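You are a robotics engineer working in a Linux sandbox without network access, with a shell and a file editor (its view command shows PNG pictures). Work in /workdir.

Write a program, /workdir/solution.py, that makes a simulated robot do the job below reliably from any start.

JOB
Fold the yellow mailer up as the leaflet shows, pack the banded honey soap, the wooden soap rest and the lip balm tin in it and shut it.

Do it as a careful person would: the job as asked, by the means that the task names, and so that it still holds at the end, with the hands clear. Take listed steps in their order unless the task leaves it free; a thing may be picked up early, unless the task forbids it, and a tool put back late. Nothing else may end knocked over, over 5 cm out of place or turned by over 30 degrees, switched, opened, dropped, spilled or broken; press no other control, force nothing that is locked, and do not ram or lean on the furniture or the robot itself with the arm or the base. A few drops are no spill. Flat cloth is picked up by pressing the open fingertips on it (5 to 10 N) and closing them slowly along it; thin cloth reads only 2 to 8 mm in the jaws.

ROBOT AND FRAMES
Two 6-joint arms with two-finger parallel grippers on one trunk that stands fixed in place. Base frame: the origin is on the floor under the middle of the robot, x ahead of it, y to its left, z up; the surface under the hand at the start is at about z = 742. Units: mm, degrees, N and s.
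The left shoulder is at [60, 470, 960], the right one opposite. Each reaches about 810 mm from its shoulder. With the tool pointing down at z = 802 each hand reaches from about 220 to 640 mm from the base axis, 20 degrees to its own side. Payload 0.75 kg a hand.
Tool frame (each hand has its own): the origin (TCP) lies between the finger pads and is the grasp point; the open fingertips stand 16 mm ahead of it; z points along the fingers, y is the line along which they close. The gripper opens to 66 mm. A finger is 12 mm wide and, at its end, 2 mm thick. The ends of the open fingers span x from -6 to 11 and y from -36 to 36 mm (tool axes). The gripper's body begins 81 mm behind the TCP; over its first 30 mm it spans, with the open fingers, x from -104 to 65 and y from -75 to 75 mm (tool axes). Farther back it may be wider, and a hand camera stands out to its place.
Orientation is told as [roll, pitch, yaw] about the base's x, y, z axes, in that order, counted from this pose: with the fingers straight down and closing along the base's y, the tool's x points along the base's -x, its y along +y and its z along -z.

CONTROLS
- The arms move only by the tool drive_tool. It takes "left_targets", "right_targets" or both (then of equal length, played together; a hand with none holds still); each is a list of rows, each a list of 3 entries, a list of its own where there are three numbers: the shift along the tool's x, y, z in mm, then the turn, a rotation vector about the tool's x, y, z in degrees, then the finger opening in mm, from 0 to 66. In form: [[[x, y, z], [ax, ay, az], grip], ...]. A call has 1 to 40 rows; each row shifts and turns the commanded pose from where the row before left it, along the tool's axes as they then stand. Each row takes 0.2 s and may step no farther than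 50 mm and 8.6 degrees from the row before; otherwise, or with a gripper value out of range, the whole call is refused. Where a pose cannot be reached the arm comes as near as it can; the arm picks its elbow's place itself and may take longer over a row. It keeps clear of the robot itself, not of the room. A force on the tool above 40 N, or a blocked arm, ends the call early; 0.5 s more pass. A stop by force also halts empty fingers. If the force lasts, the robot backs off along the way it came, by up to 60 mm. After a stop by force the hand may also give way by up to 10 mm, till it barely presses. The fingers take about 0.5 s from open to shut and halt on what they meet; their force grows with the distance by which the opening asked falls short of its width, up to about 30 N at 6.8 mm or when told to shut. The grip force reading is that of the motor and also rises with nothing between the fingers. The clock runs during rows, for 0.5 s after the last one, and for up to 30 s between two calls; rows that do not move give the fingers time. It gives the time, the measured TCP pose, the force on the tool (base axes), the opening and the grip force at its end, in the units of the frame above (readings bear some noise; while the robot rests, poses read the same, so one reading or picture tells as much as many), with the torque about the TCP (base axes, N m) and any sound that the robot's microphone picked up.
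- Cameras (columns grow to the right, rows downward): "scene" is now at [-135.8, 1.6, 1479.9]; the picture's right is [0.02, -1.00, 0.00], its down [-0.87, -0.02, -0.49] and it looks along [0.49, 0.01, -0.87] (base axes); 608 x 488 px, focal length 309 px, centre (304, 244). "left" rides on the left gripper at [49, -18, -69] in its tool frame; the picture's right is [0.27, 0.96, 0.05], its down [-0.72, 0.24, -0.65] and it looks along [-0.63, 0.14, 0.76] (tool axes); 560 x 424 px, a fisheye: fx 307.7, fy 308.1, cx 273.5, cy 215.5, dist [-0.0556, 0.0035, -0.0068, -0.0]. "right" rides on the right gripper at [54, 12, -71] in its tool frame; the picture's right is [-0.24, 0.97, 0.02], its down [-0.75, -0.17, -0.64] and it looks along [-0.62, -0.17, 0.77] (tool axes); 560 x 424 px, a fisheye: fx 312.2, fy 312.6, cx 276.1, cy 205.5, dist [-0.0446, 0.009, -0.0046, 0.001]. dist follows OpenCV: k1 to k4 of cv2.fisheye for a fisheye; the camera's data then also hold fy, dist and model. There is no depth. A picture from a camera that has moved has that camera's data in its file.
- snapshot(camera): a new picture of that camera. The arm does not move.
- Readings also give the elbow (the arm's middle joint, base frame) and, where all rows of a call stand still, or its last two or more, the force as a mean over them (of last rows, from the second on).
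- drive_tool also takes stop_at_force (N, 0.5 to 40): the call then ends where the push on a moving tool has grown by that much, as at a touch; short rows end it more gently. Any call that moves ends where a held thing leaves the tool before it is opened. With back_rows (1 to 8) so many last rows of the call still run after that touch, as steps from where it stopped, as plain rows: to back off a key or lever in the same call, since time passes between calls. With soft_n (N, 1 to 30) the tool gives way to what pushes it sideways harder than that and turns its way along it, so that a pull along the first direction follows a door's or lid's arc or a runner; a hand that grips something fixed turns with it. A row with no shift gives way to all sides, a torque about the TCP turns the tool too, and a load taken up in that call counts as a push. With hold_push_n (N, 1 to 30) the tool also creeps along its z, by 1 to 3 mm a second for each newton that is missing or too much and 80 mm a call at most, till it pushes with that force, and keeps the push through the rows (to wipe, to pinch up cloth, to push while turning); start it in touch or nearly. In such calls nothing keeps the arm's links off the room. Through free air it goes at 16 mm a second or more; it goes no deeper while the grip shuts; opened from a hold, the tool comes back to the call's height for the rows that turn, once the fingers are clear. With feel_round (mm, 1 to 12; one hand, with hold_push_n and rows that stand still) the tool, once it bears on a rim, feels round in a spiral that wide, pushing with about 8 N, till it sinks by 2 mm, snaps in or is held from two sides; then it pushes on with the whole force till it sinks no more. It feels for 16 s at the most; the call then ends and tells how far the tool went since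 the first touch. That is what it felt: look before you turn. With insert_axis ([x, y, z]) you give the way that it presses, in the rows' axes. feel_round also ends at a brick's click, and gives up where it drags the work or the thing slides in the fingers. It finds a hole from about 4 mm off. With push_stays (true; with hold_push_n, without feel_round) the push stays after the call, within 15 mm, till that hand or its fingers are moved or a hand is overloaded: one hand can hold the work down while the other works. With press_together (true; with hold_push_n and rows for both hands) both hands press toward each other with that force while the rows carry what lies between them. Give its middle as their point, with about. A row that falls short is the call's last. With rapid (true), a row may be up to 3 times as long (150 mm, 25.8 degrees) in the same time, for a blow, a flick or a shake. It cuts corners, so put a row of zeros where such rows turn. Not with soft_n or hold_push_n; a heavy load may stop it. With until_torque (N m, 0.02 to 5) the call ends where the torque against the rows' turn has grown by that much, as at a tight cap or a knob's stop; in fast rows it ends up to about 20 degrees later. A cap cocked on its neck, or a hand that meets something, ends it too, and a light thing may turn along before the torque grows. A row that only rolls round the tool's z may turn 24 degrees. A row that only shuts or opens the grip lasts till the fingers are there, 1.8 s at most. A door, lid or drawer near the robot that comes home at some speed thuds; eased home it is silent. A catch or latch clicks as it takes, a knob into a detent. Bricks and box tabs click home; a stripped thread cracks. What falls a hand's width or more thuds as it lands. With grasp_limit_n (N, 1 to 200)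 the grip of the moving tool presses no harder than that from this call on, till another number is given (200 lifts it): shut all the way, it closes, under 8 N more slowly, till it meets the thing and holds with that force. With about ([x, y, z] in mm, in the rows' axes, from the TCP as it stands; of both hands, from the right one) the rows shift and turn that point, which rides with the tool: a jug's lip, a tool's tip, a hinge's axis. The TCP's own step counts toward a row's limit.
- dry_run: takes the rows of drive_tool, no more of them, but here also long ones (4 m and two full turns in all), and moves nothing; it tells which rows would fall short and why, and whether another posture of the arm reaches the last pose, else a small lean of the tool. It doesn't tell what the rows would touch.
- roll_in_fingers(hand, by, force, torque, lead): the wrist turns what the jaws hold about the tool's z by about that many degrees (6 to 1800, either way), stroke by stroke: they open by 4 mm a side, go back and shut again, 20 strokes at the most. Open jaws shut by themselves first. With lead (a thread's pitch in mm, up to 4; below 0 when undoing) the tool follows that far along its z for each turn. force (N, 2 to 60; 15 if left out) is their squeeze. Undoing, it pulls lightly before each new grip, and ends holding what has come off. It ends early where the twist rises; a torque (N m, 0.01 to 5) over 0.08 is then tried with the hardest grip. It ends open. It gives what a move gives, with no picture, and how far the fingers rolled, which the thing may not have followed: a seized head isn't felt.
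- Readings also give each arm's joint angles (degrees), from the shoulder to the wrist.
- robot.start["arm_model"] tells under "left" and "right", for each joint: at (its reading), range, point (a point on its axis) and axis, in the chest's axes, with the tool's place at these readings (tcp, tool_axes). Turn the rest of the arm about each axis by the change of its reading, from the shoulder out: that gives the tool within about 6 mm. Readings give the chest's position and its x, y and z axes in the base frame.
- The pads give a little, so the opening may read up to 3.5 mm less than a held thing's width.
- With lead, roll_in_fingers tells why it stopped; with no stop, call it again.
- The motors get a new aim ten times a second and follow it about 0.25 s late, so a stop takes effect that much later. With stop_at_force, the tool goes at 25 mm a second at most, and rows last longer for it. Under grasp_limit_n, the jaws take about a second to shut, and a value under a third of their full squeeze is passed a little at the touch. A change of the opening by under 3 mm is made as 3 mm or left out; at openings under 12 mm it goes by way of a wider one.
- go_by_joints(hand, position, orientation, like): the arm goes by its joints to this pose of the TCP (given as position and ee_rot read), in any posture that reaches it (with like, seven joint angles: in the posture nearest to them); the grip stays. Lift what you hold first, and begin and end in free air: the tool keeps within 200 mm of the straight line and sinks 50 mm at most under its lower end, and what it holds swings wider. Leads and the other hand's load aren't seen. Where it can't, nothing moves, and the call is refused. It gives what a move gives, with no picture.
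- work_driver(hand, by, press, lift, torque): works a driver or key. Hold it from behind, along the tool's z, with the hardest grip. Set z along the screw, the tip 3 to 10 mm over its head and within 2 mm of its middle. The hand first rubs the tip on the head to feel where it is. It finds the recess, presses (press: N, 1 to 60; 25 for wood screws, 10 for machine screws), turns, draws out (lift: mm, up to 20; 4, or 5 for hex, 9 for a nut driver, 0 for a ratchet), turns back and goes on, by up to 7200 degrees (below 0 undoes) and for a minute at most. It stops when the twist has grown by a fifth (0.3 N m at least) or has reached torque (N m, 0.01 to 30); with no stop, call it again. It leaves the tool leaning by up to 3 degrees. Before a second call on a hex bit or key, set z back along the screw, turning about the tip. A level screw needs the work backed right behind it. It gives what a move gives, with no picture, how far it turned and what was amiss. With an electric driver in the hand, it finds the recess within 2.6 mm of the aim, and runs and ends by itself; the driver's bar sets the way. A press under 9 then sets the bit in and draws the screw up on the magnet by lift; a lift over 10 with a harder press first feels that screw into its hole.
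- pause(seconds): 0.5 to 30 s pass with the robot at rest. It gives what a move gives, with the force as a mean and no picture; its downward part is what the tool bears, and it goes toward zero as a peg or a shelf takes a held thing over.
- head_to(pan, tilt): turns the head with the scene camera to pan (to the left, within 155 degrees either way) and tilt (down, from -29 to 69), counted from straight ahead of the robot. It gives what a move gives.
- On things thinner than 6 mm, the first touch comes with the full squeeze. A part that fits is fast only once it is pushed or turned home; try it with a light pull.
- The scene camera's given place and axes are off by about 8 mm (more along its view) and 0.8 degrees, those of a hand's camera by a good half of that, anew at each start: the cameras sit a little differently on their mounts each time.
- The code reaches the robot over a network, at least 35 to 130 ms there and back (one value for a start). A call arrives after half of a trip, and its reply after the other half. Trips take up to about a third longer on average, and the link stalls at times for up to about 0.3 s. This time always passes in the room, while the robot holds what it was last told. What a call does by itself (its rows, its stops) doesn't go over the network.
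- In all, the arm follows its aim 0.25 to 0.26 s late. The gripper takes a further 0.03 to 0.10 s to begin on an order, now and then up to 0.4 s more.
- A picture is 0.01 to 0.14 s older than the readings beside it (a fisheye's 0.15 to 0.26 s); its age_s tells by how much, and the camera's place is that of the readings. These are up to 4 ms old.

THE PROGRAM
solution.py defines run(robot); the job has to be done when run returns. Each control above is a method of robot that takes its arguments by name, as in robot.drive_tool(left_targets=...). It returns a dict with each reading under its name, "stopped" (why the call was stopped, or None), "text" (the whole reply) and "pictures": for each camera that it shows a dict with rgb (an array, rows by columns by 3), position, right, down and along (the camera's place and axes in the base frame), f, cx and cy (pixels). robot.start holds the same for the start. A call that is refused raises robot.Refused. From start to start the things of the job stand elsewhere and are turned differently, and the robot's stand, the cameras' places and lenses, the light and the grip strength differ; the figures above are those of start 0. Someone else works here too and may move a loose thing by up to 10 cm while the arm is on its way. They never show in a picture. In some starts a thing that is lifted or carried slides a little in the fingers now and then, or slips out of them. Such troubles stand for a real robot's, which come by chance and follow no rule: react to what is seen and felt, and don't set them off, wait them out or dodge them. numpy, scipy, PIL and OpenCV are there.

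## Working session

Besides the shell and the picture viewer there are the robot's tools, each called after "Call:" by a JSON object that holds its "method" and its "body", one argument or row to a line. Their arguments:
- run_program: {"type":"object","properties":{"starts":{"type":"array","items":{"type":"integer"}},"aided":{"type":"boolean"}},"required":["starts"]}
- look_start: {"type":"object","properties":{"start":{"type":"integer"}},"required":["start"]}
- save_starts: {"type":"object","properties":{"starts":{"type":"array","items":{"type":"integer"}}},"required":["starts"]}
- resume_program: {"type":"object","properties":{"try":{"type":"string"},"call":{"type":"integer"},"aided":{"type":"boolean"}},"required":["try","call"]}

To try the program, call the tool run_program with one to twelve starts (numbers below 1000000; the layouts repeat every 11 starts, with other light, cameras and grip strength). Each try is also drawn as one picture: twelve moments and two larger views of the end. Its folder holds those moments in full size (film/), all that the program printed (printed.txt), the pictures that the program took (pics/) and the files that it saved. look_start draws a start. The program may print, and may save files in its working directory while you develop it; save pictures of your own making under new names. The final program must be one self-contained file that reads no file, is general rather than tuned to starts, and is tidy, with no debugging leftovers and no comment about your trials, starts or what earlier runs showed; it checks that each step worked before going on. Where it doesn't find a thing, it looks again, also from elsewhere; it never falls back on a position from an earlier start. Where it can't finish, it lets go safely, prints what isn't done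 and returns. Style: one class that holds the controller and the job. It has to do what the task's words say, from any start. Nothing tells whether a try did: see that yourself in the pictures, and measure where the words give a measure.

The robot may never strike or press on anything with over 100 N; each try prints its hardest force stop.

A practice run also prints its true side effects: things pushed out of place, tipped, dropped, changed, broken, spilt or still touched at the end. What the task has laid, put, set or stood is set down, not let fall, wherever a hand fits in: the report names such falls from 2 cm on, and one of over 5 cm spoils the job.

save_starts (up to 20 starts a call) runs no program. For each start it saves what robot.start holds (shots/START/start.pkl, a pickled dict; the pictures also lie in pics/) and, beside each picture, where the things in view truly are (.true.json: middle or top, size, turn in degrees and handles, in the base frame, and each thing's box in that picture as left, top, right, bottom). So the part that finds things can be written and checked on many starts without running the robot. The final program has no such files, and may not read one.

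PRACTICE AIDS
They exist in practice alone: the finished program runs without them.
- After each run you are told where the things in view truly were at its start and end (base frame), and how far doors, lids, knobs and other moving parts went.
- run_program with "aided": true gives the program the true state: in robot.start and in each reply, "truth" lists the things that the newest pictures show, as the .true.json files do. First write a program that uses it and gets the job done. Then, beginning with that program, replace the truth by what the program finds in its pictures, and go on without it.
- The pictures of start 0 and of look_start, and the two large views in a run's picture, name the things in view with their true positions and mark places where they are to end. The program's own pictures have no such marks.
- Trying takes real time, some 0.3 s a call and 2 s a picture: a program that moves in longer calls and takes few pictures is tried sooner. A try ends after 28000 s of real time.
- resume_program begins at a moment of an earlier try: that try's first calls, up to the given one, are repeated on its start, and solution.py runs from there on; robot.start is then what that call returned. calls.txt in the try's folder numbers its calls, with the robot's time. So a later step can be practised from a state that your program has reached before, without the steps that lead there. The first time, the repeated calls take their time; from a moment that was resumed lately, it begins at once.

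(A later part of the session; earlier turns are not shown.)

Call:
{"method": "run_program", "body": {
  "starts": [0,1,3],
  "aided": true
}}

```text
start 0: the program ran to its end; ended at 84 s after 58 calls; force stops 0; side effects: none; picture: runs/003_start0/film.png
truly, at the start (base frame, mm): yellow mailer middle [333.0, -40.0, 744.0], turned -99.0 degrees; banded honey soap middle [450.0, 317.0, 753.0], turned 56.0 degrees; yellow mailer inside top [337.0, -41.0, 745.0], turned -99.0 degrees; wooden soap rest middle [491.0, -316.0, 751.0], turned 89.0 degrees; lip balm tin middle [370.0, -297.0, 752.0], turned -73.0 degrees; yellow mailer left outer wall middle [355.0, 95.0, 744.0], turned to -0.0 degrees (shut 90.0, open 0.0); yellow mailer left wall top middle [360.0, 128.0, 744.0], turned to 0.0 degrees (shut 90.0, open 0.0); yellow mailer left front ear middle [268.0, 99.0, 744.0], turned to -0.0 degrees (shut 90.0, open 0.0); yellow mailer left inner wall middle [365.0, 161.0, 744.0], turned to 0.0 degrees (shut 90.0, open 0.0); yellow mailer left back ear middle [438.0, 72.0, 744.0], turned to 0.0 degrees (shut 90.0, open 0.0); yellow mailer front wall middle [246.0, -26.0, 744.0], turned to 0.0 degrees (shut 90.0, open 0.0); yellow mailer back wall middle [419.0, -55.0, 744.0], turned to -0.0 degrees (shut 90.0, open 0.0); yellow mailer right inner wall middle [300.0, -242.0, 744.0], turned to 0.0 degrees (shut 90.0, open 0.0); yellow mailer right wall top middle [305.0, -209.0, 744.0], turned to 0.0 degrees (shut 90.0, open 0.0); yellow mailer right outer wall middle [311.0, -175.0, 744.0], turned to 0.0 degrees (shut 90.0, open 0.0); yellow mailer left lid wing middle [523.0, 47.0, 744.0], turned to 0.0 degrees (shut 90.0, open 0.0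)
truly, at the end (base frame, mm): yellow mailer middle [333.0, -40.0, 744.0], turned -99.0 degrees; banded honey soap middle [450.0, 317.0, 753.0], turned 56.0 degrees; yellow mailer inside top [337.0, -41.0, 745.0], turned -99.0 degrees; wooden soap rest middle [491.0, -316.0, 751.0], turned 89.0 degrees; lip balm tin middle [370.0, -297.0, 752.0], turned -73.0 degrees; surface cleaner bottle middle [467.0, 537.0, 855.0], turned 35.0 degrees; yellow mailer right inner wall middle [300.0, -242.0, 744.0], turned to 0.0 degrees (shut 90.0, open 0.0); yellow mailer right wall top middle [305.0, -209.0, 744.0], turned to 0.0 degrees (shut 90.0, open 0.0); yellow mailer right outer wall middle [311.0, -175.0, 744.0], turned to 0.0 degrees (shut 90.0, open 0.0); yellow mailer right back ear middle [397.0, -180.0, 744.0], turned to 0.0 degrees (shut 90.0, open 0.0); yellow mailer right front ear middle [227.0, -152.0, 744.0], turned to -0.0 degrees (shut 90.0, open 0.0); yellow mailer right lid wing middle [486.0, -184.0, 744.0], turned to 0.0 degrees (shut 90.0, open 0.0); yellow mailer left inner wall middle [365.0, 161.0, 744.0], turned to 0.0 degrees (shut 90.0, open 0.0)
truly, parts that move: yellow mailer left outer wall turns from 90 (shut) to 0 (open) degrees: -0 at the start, -0 to -0 on the way, -0 at the end; yellow mailer left wall top turns from 90 (shut) to 0 (open) degrees: 0 at the start, 0 to 0 on the way, 0 at the end; yellow mailer left front ear turns from 90 (shut) to 0 (open) degrees: -0 at the start, -0 to -0 on the way, -0 at the end; yellow mailer left inner wall turns from 90 (shut) to 0 (open) degrees: 0 at the start, 0 to 0 on the way, 0 at the end; yellow mailer left back ear turns from 90 (shut) to 0 (open) degrees: 0 at the start, 0 to 0 on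 the way, 0 at the end; yellow mailer front wall turns from 90 (shut) to 0 (open) degrees: 0 at the start, 0 to 0 on the way, 0 at the end; yellow mailer back wall turns from 90 (shut) to 0 (open) degrees: -0 at the start, -0 to -0 on the way, -0 at the end; yellow mailer right inner wall turns from 90 (shut) to 0 (open) degrees: 0 at the start, 0 to 0 on the way, 0 at the end

start 1: the program ran to its end; ended at 83 s after 58 calls; force stops 0; side effects: none; picture: runs/003_start1/film.png
truly, at the start (base frame, mm): yellow mailer middle [423.0, 119.0, 744.0], turned -65.0 degrees; banded honey soap middle [352.0, 433.0, 753.0], turned 85.0 degrees; yellow mailer inside top [426.0, 121.0, 745.0], turned -65.0 degrees; wooden soap rest middle [537.0, -208.0, 751.0], turned -123.0 degrees; lip balm tin middle [364.0, -221.0, 751.0], turned -66.0 degrees; yellow mailer left outer wall middle [366.0, 241.0, 744.0], turned to -0.0 degrees (shut 90.0, open 0.0); yellow mailer right front ear middle [405.0, -26.0, 744.0], turned to -0.0 degrees (shut 90.0, open 0.0); yellow mailer left front ear middle [301.0, 199.0, 744.0], turned to -0.0 degrees (shut 90.0, open 0.0); yellow mailer left wall top middle [353.0, 270.0, 744.0], turned to 0.0 degrees (shut 90.0, open 0.0); yellow mailer left back ear middle [441.0, 264.0, 744.0], turned to 0.0 degrees (shut 90.0, open 0.0); yellow mailer front wall middle [352.0, 86.0, 744.0], turned to -0.0 degrees (shut 90.0, open 0.0); yellow mailer left inner wall middle [339.0, 299.0, 744.0], turned to 0.0 degrees (shut 90.0, open 0.0); yellow mailer back wall middle [495.0, 153.0, 744.0], turned to -0.0 degrees (shut 90.0, open 0.0); yellow mailer right outer wall middle [480.0, -3.0, 744.0], turned to -0.0 degrees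 (shut 90.0, open 0.0); yellow mailer right wall top middle [494.0, -32.0, 744.0], turned to 0.0 degrees (shut 90.0, open 0.0); yellow mailer right inner wall middle [507.0, -61.0, 744.0], turned to 0.0 degrees (shut 90.0, open 0.0)
truly, at the end (base frame, mm): yellow mailer middle [423.0, 119.0, 744.0], turned -65.0 degrees; banded honey soap middle [352.0, 433.0, 753.0], turned 85.0 degrees; yellow mailer inside top [426.0, 121.0, 745.0], turned -65.0 degrees; wooden soap rest middle [537.0, -208.0, 751.0], turned -123.0 degrees; lip balm tin middle [364.0, -221.0, 751.0], turned -66.0 degrees; yellow mailer left inner wall middle [339.0, 299.0, 744.0], turned to 0.0 degrees (shut 90.0, open 0.0); yellow mailer left wall top middle [353.0, 270.0, 744.0], turned to 0.0 degrees (shut 90.0, open 0.0); yellow mailer left outer wall middle [366.0, 241.0, 744.0], turned to -0.0 degrees (shut 90.0, open 0.0); surface cleaner bottle middle [484.0, 630.0, 854.0], turned -107.0 degrees; yellow mailer left back ear middle [441.0, 264.0, 744.0], turned to 0.0 degrees (shut 90.0, open 0.0); yellow mailer left front ear middle [301.0, 199.0, 744.0], turned to -0.0 degrees (shut 90.0, open 0.0); yellow mailer left lid wing middle [516.0, 289.0, 744.0], turned to 0.0 degrees (shut 90.0, open 0.0); yellow mailer back wall middle [495.0, 153.0, 744.0], turned to -0.0 degrees (shut 90.0, open 0.0); yellow mailer front wall middle [352.0, 86.0, 744.0], turned to -0.0 degrees (shut 90.0, open 0.0)
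truly, parts that move: yellow mailer left outer wall turns from 90 (shut) to 0 (open) degrees: -0 at the start, -0 to -0 on the way, -0 at the end; yellow mailer right front ear turns from 90 (shut) to 0 (open) degrees: -0 at the start, -0 to -0 on the way, -0 at the end; yellow mailer left front ear turns from 90 (shut) to 0 (open) degrees: -0 at the start, -0 to -0 on the way, -0 at the end; yellow mailer left wall top turns from 90 (shut) to 0 (open) degrees: 0 at the start, 0 to 0 on the way, 0 at the end; yellow mailer left back ear turns from 90 (shut) to 0 (open) degrees: 0 at the start, 0 to 0 on the way, 0 at the end; yellow mailer front wall turns from 90 (shut) to 0 (open) degrees: -0 at the start, -0 to -0 on the way, -0 at the end; yellow mailer left inner wall turns from 90 (shut) to 0 (open) degrees: 0 at the start, 0 to 0 on the way, 0 at the end; yellow mailer back wall turns from 90 (shut) to 0 (open) degrees: -0 at the start, -0 to -0 on the way, -0 at the end

start 3: the program ran to its end; ended at 86 s after 58 calls; force stops 0; side effects: none; picture: runs/003_start3/film.png
truly, at the start (base frame, mm): yellow mailer middle [354.0, 41.0, 741.0], turned -91.0 degrees; banded honey soap middle [450.0, 353.0, 751.0], turned -13.0 degrees; yellow mailer inside top [359.0, 41.0, 742.0], turned -91.0 degrees; wooden soap rest middle [540.0, -209.0, 747.0], turned -3.0 degrees; lip balm tin middle [330.0, -267.0, 748.0], turned -117.0 degrees; yellow mailer right inner wall middle [353.0, -140.0, 741.0], turned to 0.0 degrees (shut 90.0, open 0.0); yellow mailer right wall top middle [353.0, -110.0, 741.0], turned to 0.0 degrees (shut 90.0, open 0.0); yellow mailer right outer wall middle [353.0, -80.0, 741.0], turned to -0.0 degrees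 (shut 90.0, open 0.0); yellow mailer right front ear middle [271.0, -73.0, 741.0], turned to -0.0 degrees (shut 90.0, open 0.0); yellow mailer right back ear middle [435.0, -75.0, 741.0], turned to 0.0 degrees (shut 90.0, open 0.0); yellow mailer left outer wall middle [356.0, 161.0, 741.0], turned to -0.0 degrees (shut 90.0, open 0.0); yellow mailer left wall top middle [356.0, 191.0, 741.0], turned to 0.0 degrees (shut 90.0, open 0.0); yellow mailer left front ear middle [274.0, 156.0, 741.0], turned to -0.0 degrees (shut 90.0, open 0.0); yellow mailer left inner wall middle [356.0, 221.0, 741.0], turned to 0.0 degrees (shut 90.0, open 0.0); yellow mailer front wall middle [271.0, 42.0, 741.0], turned to 0.0 degrees (shut 90.0, open 0.0); yellow mailer left back ear middle [438.0, 154.0, 741.0], turned to 0.0 degrees (shut 90.0, open 0.0)
truly, at the end (base frame, mm): yellow mailer middle [354.0, 41.0, 741.0], turned -91.0 degrees; banded honey soap middle [450.0, 353.0, 751.0], turned -13.0 degrees; yellow mailer inside top [359.0, 41.0, 742.0], turned -91.0 degrees; wooden soap rest middle [540.0, -209.0, 747.0], turned -3.0 degrees; lip balm tin middle [330.0, -267.0, 748.0], turned -117.0 degrees; yellow mailer left inner wall middle [356.0, 221.0, 741.0], turned to 0.0 degrees (shut 90.0, open 0.0); yellow mailer left wall top middle [356.0, 191.0, 741.0], turned to 0.0 degrees (shut 90.0, open 0.0); yellow mailer left outer wall middle [356.0, 161.0, 741.0], turned to -0.0 degrees (shut 90.0, open 0.0); yellow mailer left front ear middle [274.0, 156.0, 741.0], turned to -0.0 degrees (shut 90.0, open 0.0); yellow mailer left back ear middle [438.0, 154.0, 741.0], turned to 0.0 degrees (shut 90.0, open 0.0)
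truly, parts that move: yellow mailer right inner wall turns from 90 (shut) to 0 (open) degrees: 0 at the start, 0 to 0 on the way, 0 at the end; yellow mailer right wall top turns from 90 (shut) to 0 (open) degrees: 0 at the start, 0 to 0 on the way, 0 at the end; yellow mailer right outer wall turns from 90 (shut) to 0 (open) degrees: -0 at the start, -0 to -0 on the way, -0 at the end; yellow mailer right front ear turns from 90 (shut) to 0 (open) degrees: -0 at the start, -0 to -0 on the way, -0 at the end; yellow mailer right back ear turns from 90 (shut) to 0 (open) degrees: 0 at the start, 0 to 0 on the way, 0 at the end; yellow mailer left outer wall turns from 90 (shut) to 0 (open) degrees: -0 at the start, -0 to -0 on the way, -0 at the end; yellow mailer left wall top turns from 90 (shut) to 0 (open) degrees: 0 at the start, 0 to 0 on the way, 0 at the end; yellow mailer left front ear turns from 90 (shut) to 0 (open) degrees: -0 at the start, -0 to -0 on the way, -0 at the end
```

```bash
cd /workdir && ls runs/003_start0 && cat > dev.py <<'E'
import numpy as np, cv2, pickle
from scipy.spatial.transform import Rotation as Rot
from PIL import Image
R0=np.diag([-1.,1,-1])
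def rpy(e): return Rot.from_euler('xyz',e,degrees=True).as_matrix()@R0
def campose(p):
    R=np.stack([p['right'],p['down'],p['along']],1);U,_,V=np.linalg.svd(R);return np.array(p['position'],float),U@V
def projc(p,Q):
    if 'dist' in p:
        r=np.hypot(Q[...,0],Q[...,1])+1e-12;t=np.arctan2(r,Q[...,2]);k=p['dist']
        d=t*(1+k[0]*t**2+k[1]*t**4+k[2]*t**6+k[3]*t**8)/r
    else: d=1/Q[...,2]
    return np.stack([p['cx']+p['f']*d*Q[...,0],p['cy']+p.get('fy',p['f'])*d*Q[...,1]],-1)
def proj(p,P,pose=None):
    c,R=pose or campose(p); return projc(p,(P-c)@R)
def rayc(p,uv):
    uv=np.array(uv,float);x=(uv[...,0]-p['cx'])/p['f'];y=(uv[...,1]-p['cy'])/p.get('fy',p['f'])
    if 'dist' in p:
        d=np.hypot(x,y)+1e-12;t=d.copy();k=p['dist']
        for _ in range(20): t=d/(1+k[0]*t**2+k[1]*t**4+k[2]*t**6+k[3]*t**8)
        return np.stack([x/d*np.sin(t),y/d*np.sin(t),np.cos(t)],-1)
    v=np.stack([x,y,np.ones_like(x)],-1);return v/np.linalg.norm(v,axis=-1,keepdims=True)
def boxframe(truth):
    t=[t for t in truth if t['name']=='yellow mailer'][0]
    return np.array(t['centre']),Rot.from_euler('z',t['yaw']+90,degrees=True).as_matrix()
def rect(p,o,Rb,pose=None,res=0.5,u=(-140,320),v=(-260,260),z=1.5):
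    U,V=np.meshgrid(np.arange(u[1],u[0],-res),np.arange(v[1],v[0],-res),indexing='ij')
    P=np.stack([U,V,0*U+z],-1)@Rb.T+o
    m=proj(p,P,pose).astype(np.float32)
    return cv2.remap(p['rgb'],m[...,0],m[...,1],cv2.INTER_CUBIC)
E
cat > /tmp/a.py <<'E'
from dev import *
d=pickle.load(open('runs/003_start0/cal.pkl','rb'))
o,Rb=boxframe(d['start']['truth'])
ims=[rect(d['scene']['pictures']['scene'],o,Rb,res=1.1)]+[rect(d['log'][i]['pic'],o,Rb,res=1.1) for i in (0,1,3,6,8,12,13,14,19,21,25)]
for im in ims:
    for uu in (-57,57): cv2.line(im,(0,int((320-uu)/1.1)),(999,int((320-uu)/1.1)),(255,0,0))
    for vv in (-106,106): cv2.line(im,(int((260-vv)/1.1),0),(int((260-vv)/1.1),999),(255,0,0))
Image.fromarray(np.vstack([np.hstack(ims[i:i+4]) for i in (0,4,8)])).save('view/m.png')
for l in d['log']: print(l['h'],np.round(l['cmd'][0]-l['r'][l['h']+'_position'],1),l['r'][l['h']+'_joint angles'],l['r'][l['h']+'_wrist_force'])
E
PYTHONPATH=. python3 /tmp/a.py
```

```text
cal.pkl
calls.txt
film
film.png
pics
printed.txt
solution.pyTraceback (most recent call last):
  File "/tmp/a.py", line 1, in <module>
    from dev import *
  File "/workdir/dev.py", line 1, in <module>
    import numpy as np, cv2, pickle
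ModuleNotFoundError: No module named 'cv2'
```

View /workdir/view/m.png

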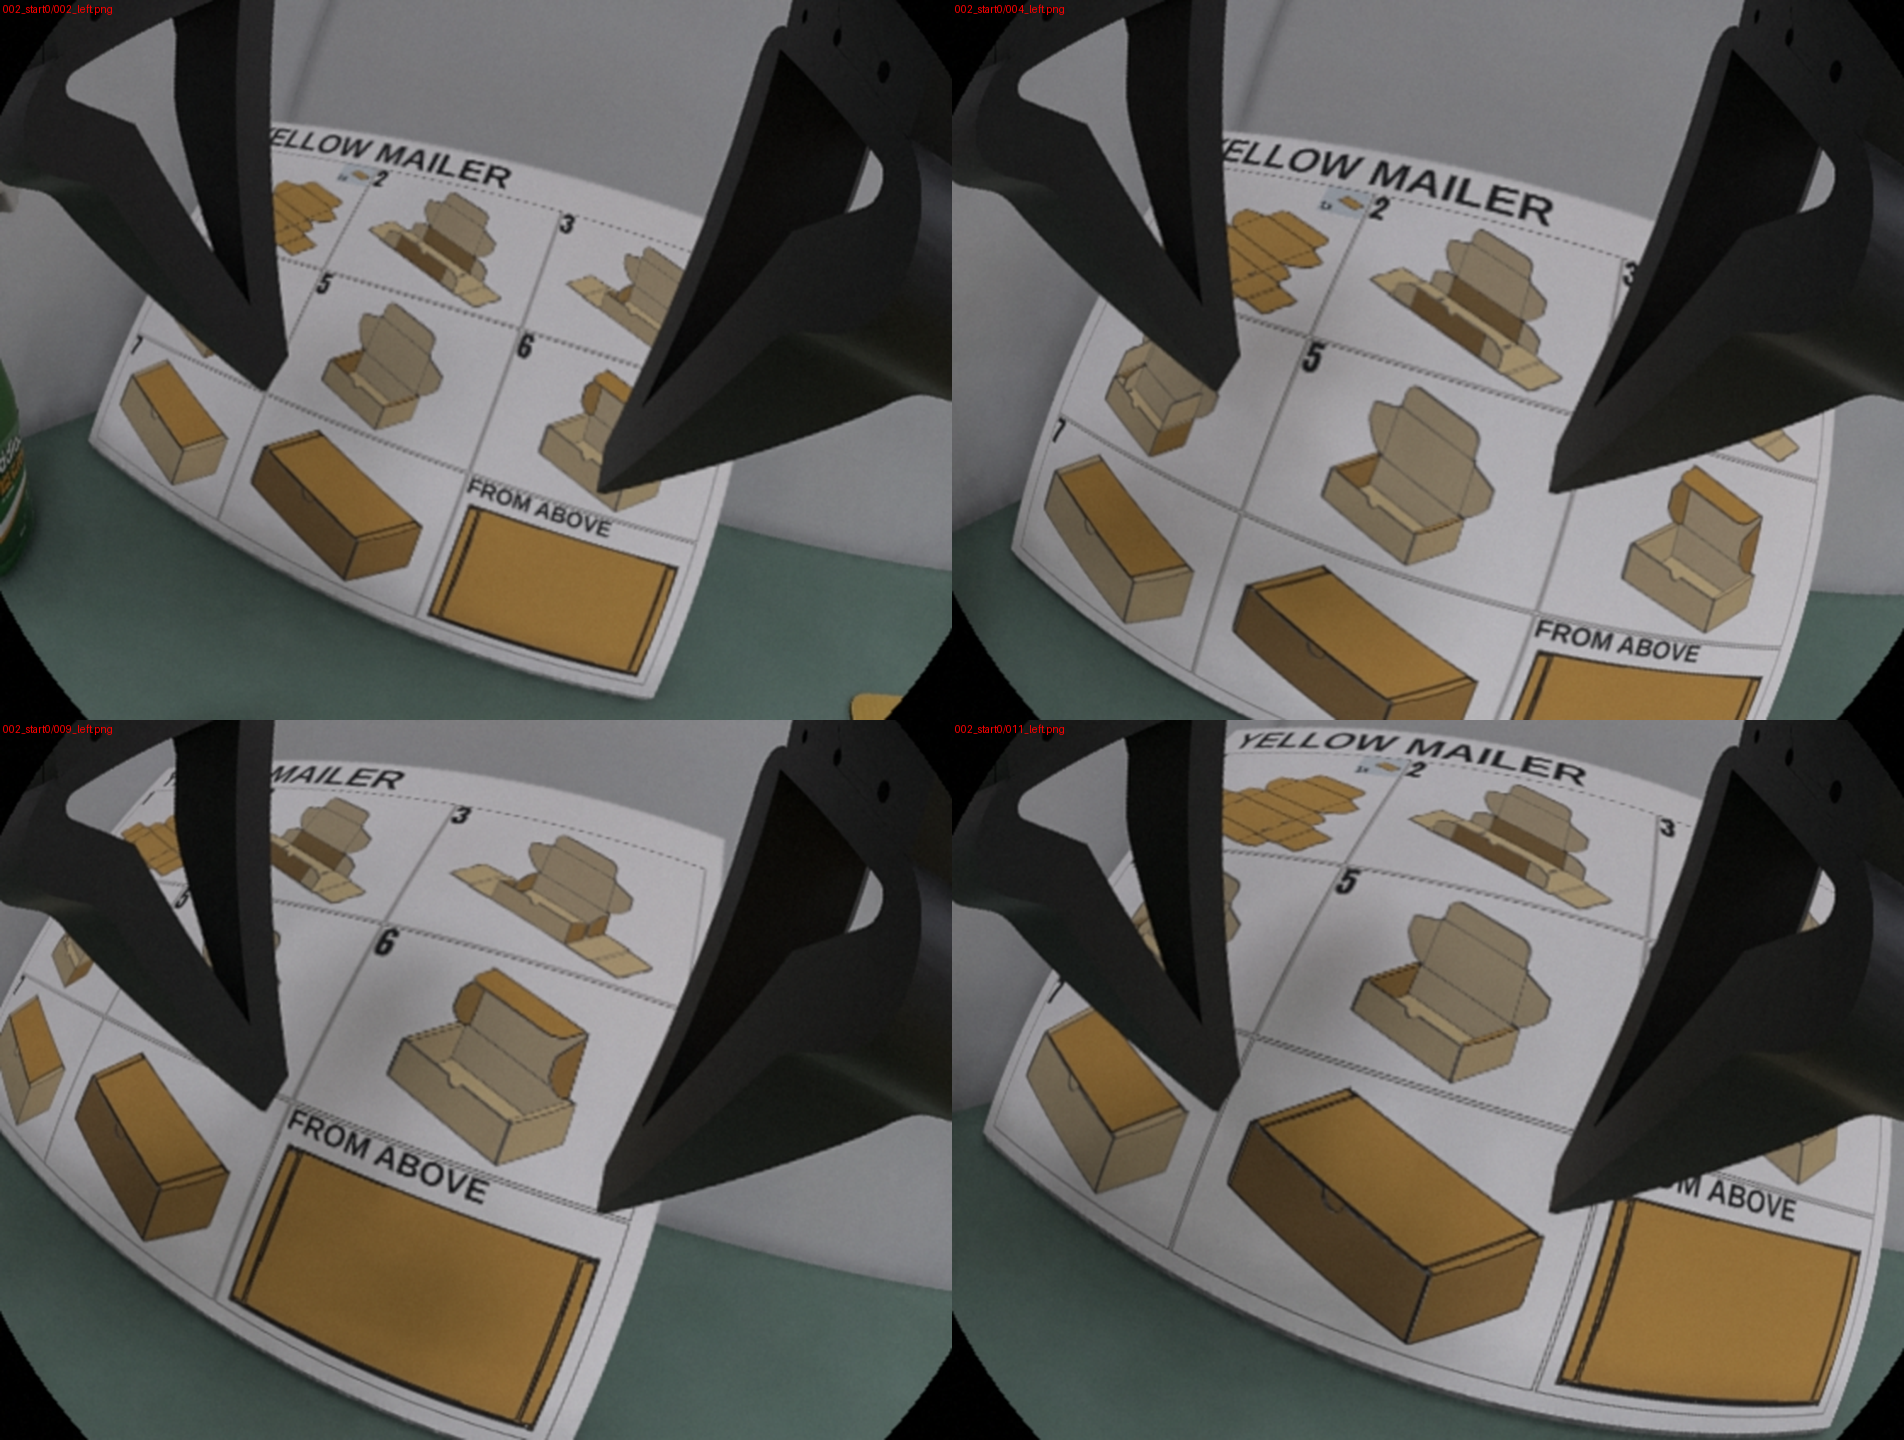

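```bash
cd /workdir && cp /tmp/a.py t.py && python3 t.py
```

```text
left [  2.4 -53.3 -14.6] [51.9, 59.9, 0.0, 14.6, 23.2, 119.5, 60.9] [-0.6, 0.7, 0.8]
left [  1.2 -57.9  -3.4] [47.4, 45.5, 0.0, 64.6, 19.2, 90.0, 44.3] [2.0, -2.2, -1.2]
left [ -3.6 -54.7  -3.2] [64.9, 40.8, 0.0, 77.3, -3.9, 61.2, 66.6] [0.8, -2.7, -0.8]
left [ -3.8 -54.   -5.6] [56.3, 36.0, 0.0, 86.0, -3.7, 56.8, -1.5] [0.9, -2.8, -1.5]
left [ -4.6 -54.2  -6.2] [53.3, 31.9, 0.0, 95.9, -3.8, 50.9, -34.4] [2.1, -2.7, -0.6]
left [ -5.4 -53.   -8.6] [39.2, 21.2, 0.0, 121.3, 32.0, 25.9, -78.9] [2.8, -1.1, -1.7]
left [ -9.4 -49.9 -17.2] [22.2, 22.1, 0.0, 133.4, 85.7, 35.6, -147.3] [-0.1, -0.2, 1.1]
left [ -4.2 -53.6 -22.1] [38.5, 36.1, 0.0, 82.7, 9.7, 56.7, -86.9] [-2.2, 1.8, 0.6]
left [ -3.6 -53.3 -24.9] [44.5, 55.5, 0.0, 40.8, -2.4, 80.8, -125.0] [-4.6, 3.1, 0.1]
left [ -5.4 -53.4  -6.6] [48.7, 16.9, 0.0, 128.1, 60.2, 19.6, -7.4] [1.7, -2.3, -1.5]
left [ -4.8 -54.9 -12.8] [51.7, 28.2, 0.0, 114.1, 77.4, 28.2, -14.1] [-1.1, 1.5, 0.9]
left [  0.6 -53.4 -15.3] [50.0, 31.6, 0.0, 80.9, 19.0, 66.1, 82.0] [-1.9, 1.7, -0.1]
left [  5.3 -52.3  -5.6] [59.1, 29.6, 0.0, 61.4, -13.8, 105.2, -31.9] [1.7, -4.5, 1.2]
right [-1.3 -0.8 -1.1] [49.2, 50.9, 0.0, 36.0, 23.4, 111.8, 54.5] [-3.9, -3.3, -1.1]
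right [ 1.3  0.5 10.6] [44.9, 45.2, 0.0, 69.3, 20.5, 89.1, 40.7] [2.8, 3.0, -1.2]
right [-0.8  1.1  9.3] [62.6, 39.0, 0.0, 83.4, -0.3, 58.9, 62.5] [1.9, 2.9, -0.7]
right [0.  2.3 8.8] [53.5, 34.9, 0.0, 91.2, -0.3, 55.3, -6.0] [2.4, 2.6, -1.0]
right [0.6 0.5 7.2] [50.5, 31.3, 0.0, 100.3, -0.3, 49.6, -39.2] [1.4, 3.1, -0.8]
right [ 0.6 -1.5  4.1] [35.3, 21.9, 0.0, 123.8, 36.6, 27.9, -86.4] [1.6, 1.1, -1.6]
right [-4.  -3.6 -4.2] [17.1, 24.1, 0.0, 134.1, 80.8, 38.4, -146.7] [1.1, -0.2, 0.8]
right [-1.4 -0.2 -0.6] [35.5, 37.2, 0.0, 85.4, 12.1, 56.9, -91.2] [-2.4, -1.7, 0.0]
right [-1.3  0.5 -1.4] [41.8, 53.4, 0.0, 49.3, 0.0, 77.2, -127.9] [-4.0, -2.9, 1.1]
right [-1.4  0.1  3.6] [44.3, 17.0, 0.0, 131.3, 64.7, 23.4, -14.5] [1.2, 1.4, -1.5]
right [-1.4  1.2 -1.6] [48.5, 28.3, 0.0, 117.8, 79.8, 31.9, -17.9] [-0.8, -0.6, 0.6]
right [-1.   0.8 -1. ] [46.7, 31.1, 0.0, 85.2, 21.6, 66.5, 77.2] [-2.0, -2.4, -0.4]
right [-2.4 -0.1  8.9] [55.3, 27.3, 0.0, 68.0, -11.4, 102.6, -35.3] [2.3, 3.4, 0.7]
```

View /workdir/view/m.png

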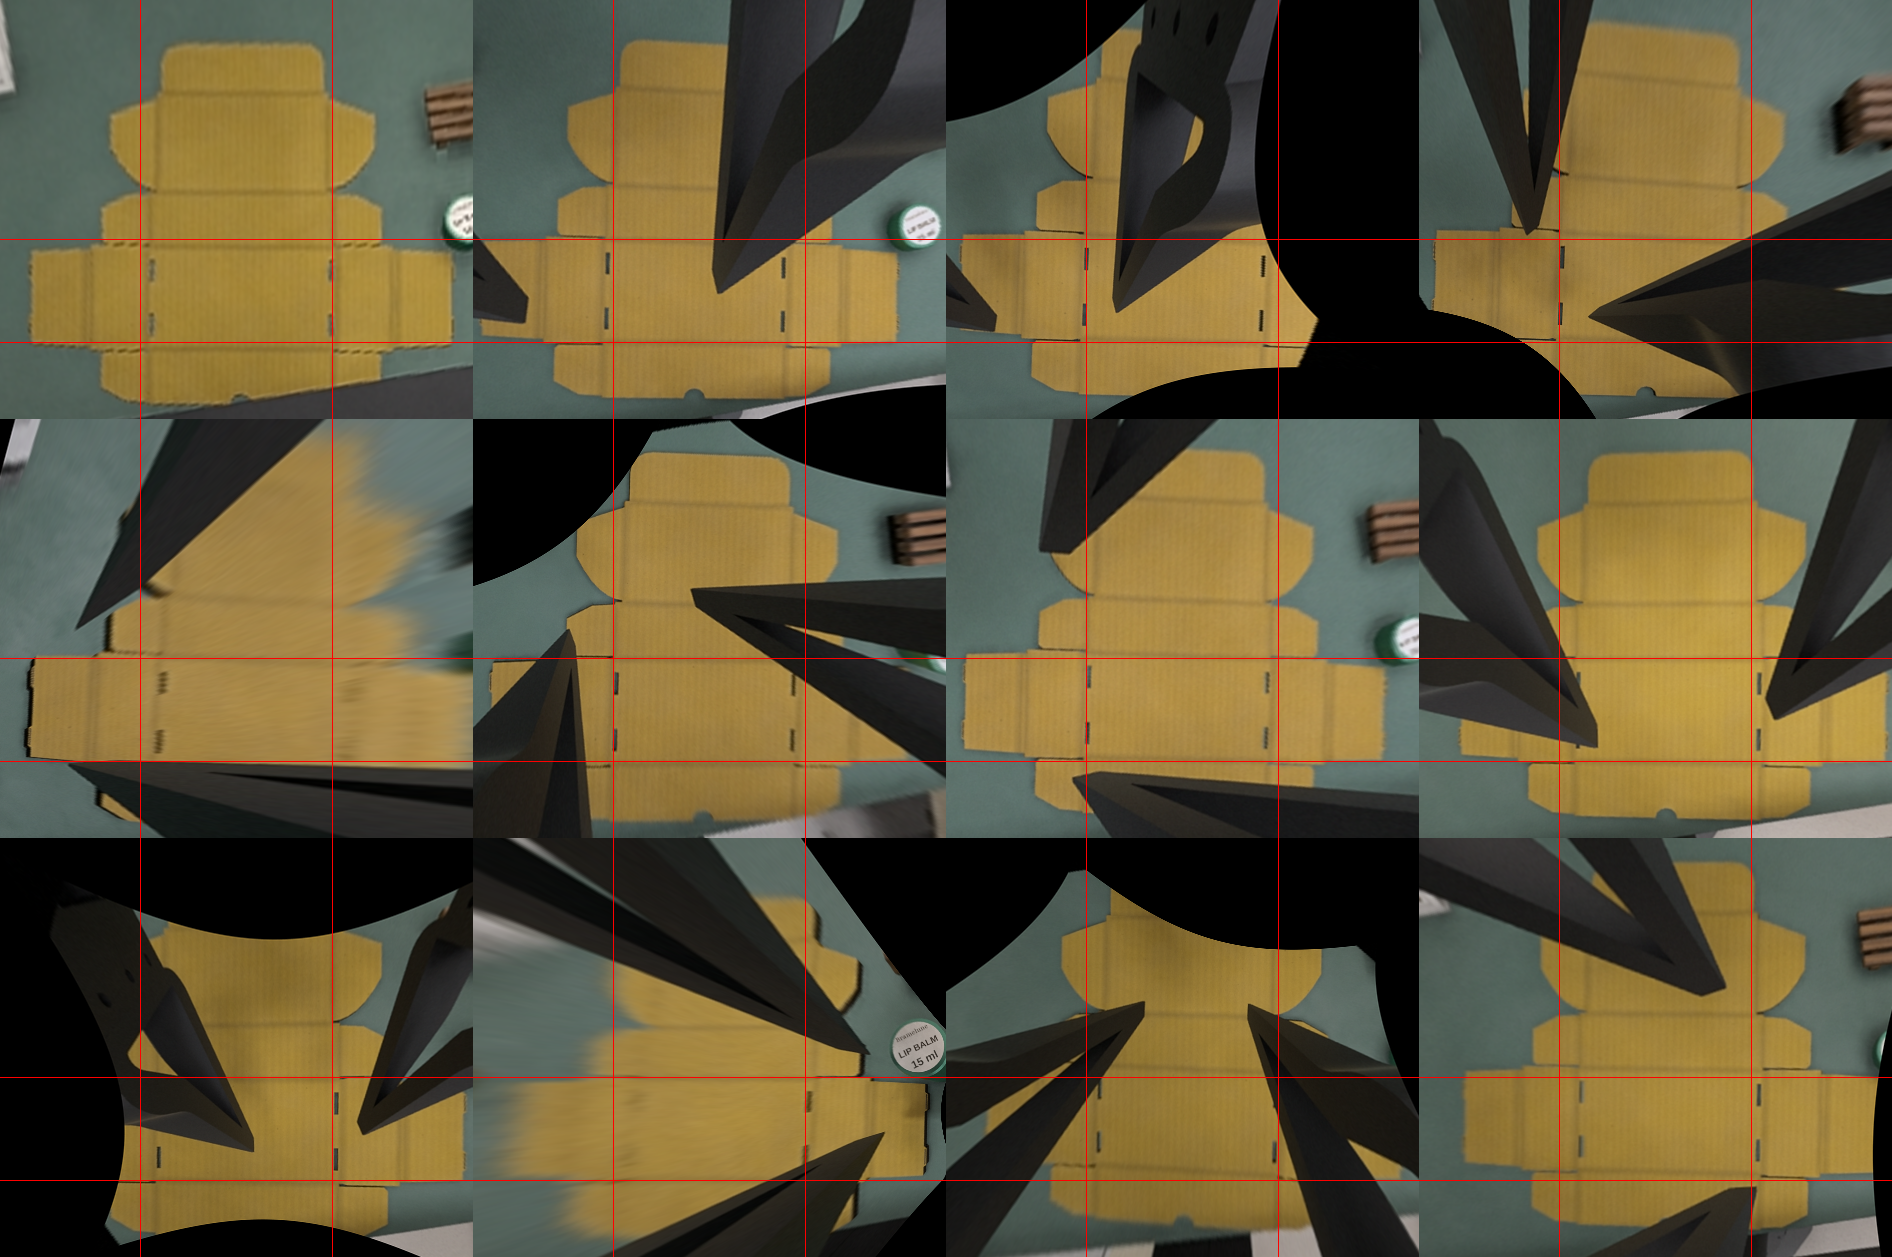

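```bash
cd /workdir && cat >> dev.py <<'E'
from scipy.optimize import least_squares
from scipy.ndimage import map_coordinates
def half(L,W,H):
    a,b=W/2,L/2;e=a+H
    P=[(-e,12),(-e,b-3),(-e+2,b-3),(-e+2,b+19),(-e+14,b+47),(-a-3,b+47),None,(-a+1.5,b+49),(-a+1.5,b+H),None,(-a+4,b+H+2),(-a+4,b+2*H+4),(a-4,b+2*H+4),(a-4,b+H+2),None,(a-1.5,b+H),(a-1.5,b+49),None,(a+3,b+47),(e-14,b+47),(e-2,b+19),None,
       (e+20,b+18),(e+50,b+38),(e+W-28,b+38),(e+W-9,b-12),None,(e+W,b-15),(e+W+H-26,b-15),None,(e+W+H-9,b-35),(e+W+H-9,0)]
    return P
def samples(P,step=5):
    S=[];N=[]
    for p,q in zip(P[:-1],P[1:]):
        if p is None or q is None: continue
        p=np.array(p,float);q=np.array(q,float);l=np.linalg.norm(q-p)
        if l<4: continue
        n=max(1,int(l/step));t=(q-p)/l
        for k in range(n):
            s=p+(q-p)*(k+.5)/n
            for sg in(1,-1): S.append([s[0],s[1]*sg,1.5]);N.append([-t[1],t[0]*sg,0])
    return np.array(S),np.array(N)
def yel(p):
    im=p['rgb'].astype(np.float32);return im[...,0]-im[...,2]
def match(p,P,N,pose,rng):
    Y=yel(p);G=p['rgb'][...,1].astype(np.float32)-p['rgb'][...,0]
    uv=proj(p,P,pose);T=np.cross(N,[0,0,1]);t=proj(p,P+T,pose)-uv;t/=np.linalg.norm(t,axis=1,keepdims=True)
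    n=np.stack([-t[:,1],t[:,0]],1);n*=np.sign(((proj(p,P+N,pose)-uv)*n).sum(1))[:,None]
    s=np.arange(-rng-6,rng+6.01,.5);X=uv[:,None]+s[None,:,None]*n[:,None]
    y=map_coordinates(Y,[X[...,1],X[...,0]],order=1,cval=np.nan);g=map_coordinates(G,[X[...,1],X[...,0]],order=1,cval=np.nan)
    d=np.nan_to_num(y[:,10:-14]-y[:,14:-10]);d=d*((g[:,24:]>4)&(y[:,6:-18]>40))
    k=d.argmax(1);i=np.arange(len(k));ok=(d[i,k]>20)&(k>0)&(k<d.shape[1]-1)
    seg=np.stack([y[i,k+12+j] for j in range(-6,7)],1);hi=seg[:,0];lo=seg[:,-1]
    off=(((seg-lo[:,None])/(hi-lo+1e-6)[:,None]).sum(1)-6.5)*.5
    ok&=np.isfinite(off)
    return ok,uv+n*(s[k+12]+np.nan_to_num(off))[:,None],n
def fitcam(p,P,N,pose=None,rngs=(30,20,10,5,3,3)):
    c0,Rc=campose(p);x=np.zeros(6)
    f=lambda x:(c0+x[:3],Rot.from_rotvec(x[3:],degrees=True).as_matrix()@Rc)
    for rng in rngs:
        ok,m,n=match(p,P,N,f(x),rng)
        r=least_squares(lambda x:np.r_[((proj(p,P[ok],f(x))-m[ok])*n[ok]).sum(1),x[:3]/20,x[3:]/6],x,loss='cauchy',f_scale=max(.5,rng/6));x=r.x
    return f(x),x,ok.sum(),np.median(abs(r.fun[:-6])) if ok.any() else 9
E
cat > t.py <<'E'
from dev import *
ims=[]
for s,dims in ((0,(212,114,60.7)),(1,(210,99,57.5)),(3,(186,112,54))):
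    d=pickle.load(open(f'runs/003_start{s}/cal.pkl','rb'))
    if s==0: print([l for l in d['log'][0]['r']['text'].split('\n') if not l.startswith(('left_','right_'))],d['log'][0]['r']['stopped'])
    o,Rb=boxframe(d['start']['truth']);o=o-[0,0,.5]
    S,N=samples(half(*dims));P=S@Rb.T+o;N=N@Rb.T
    acc=0;ws=0
    for l in d['log']:
        pose,x,n,e=fitcam(l['pic'],P,N)
        if e<1 and n>60:
            im=rect(l['pic'],o,Rb,pose,res=.4,u=(-130,300),v=(-250,250)).astype(float)
            U,V=np.meshgrid(np.arange(300,-130,-.4),np.arange(250,-250,-.4),indexing='ij');D=np.stack([U,V,0*U],-1)@Rb.T+o-pose[0];dist=np.linalg.norm(D,axis=-1)
            good=cv2.erode(cv2.morphologyEx(((im[...,1]>65)&(im[...,1]>im[...,2]+3)).astype(np.uint8),cv2.MORPH_CLOSE,np.ones((15,15))),np.ones((25,25)))
            w=good*(abs(D[...,2])/dist**2*200)**6+1e-12
            acc=acc+im*w[...,None];ws=ws+w[...,None]
    im=(acc/ws).astype(np.uint8);np.save(f'view/mos{s}.npy',im)
    im=np.ascontiguousarray(im[:,:640])
    for uu in range(-120,300,20): 
        for vv in range(0,250,20): cv2.circle(im,(int((250-vv)/.4),int((300-uu)/.4)),1,(255,255,255),-1)
        cv2.putText(im,str(uu),(0,int((300-uu)/.4)),0,.35,(255,255,255))
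    for q in S: cv2.circle(im,(int((250-q[1])/.4),int((300-q[0])/.4)),1,(255,0,0),-1)
    ims.append(im)
Image.fromarray(np.hstack(ims)).save('view/m.png')
E
python3 t.py
```

```text
['time: 9.0', 'left hand out of reach, approached as far as the arm can: row 11 (row 11: the arm is stretched; short by 18.0 mm and 1.0 degrees)', "left joints allow a turn about the tool's z of: [230.0, -110.0]", 'chest position: [0.0, 0.1, 960.0]', 'chest axes: [[1.0, 0.0, 0.0], [0.0, 1.0, 0.0], [0.0, 0.0, 1.0]]', 'head pan, tilt: [3.0, 55.0]'] None
```

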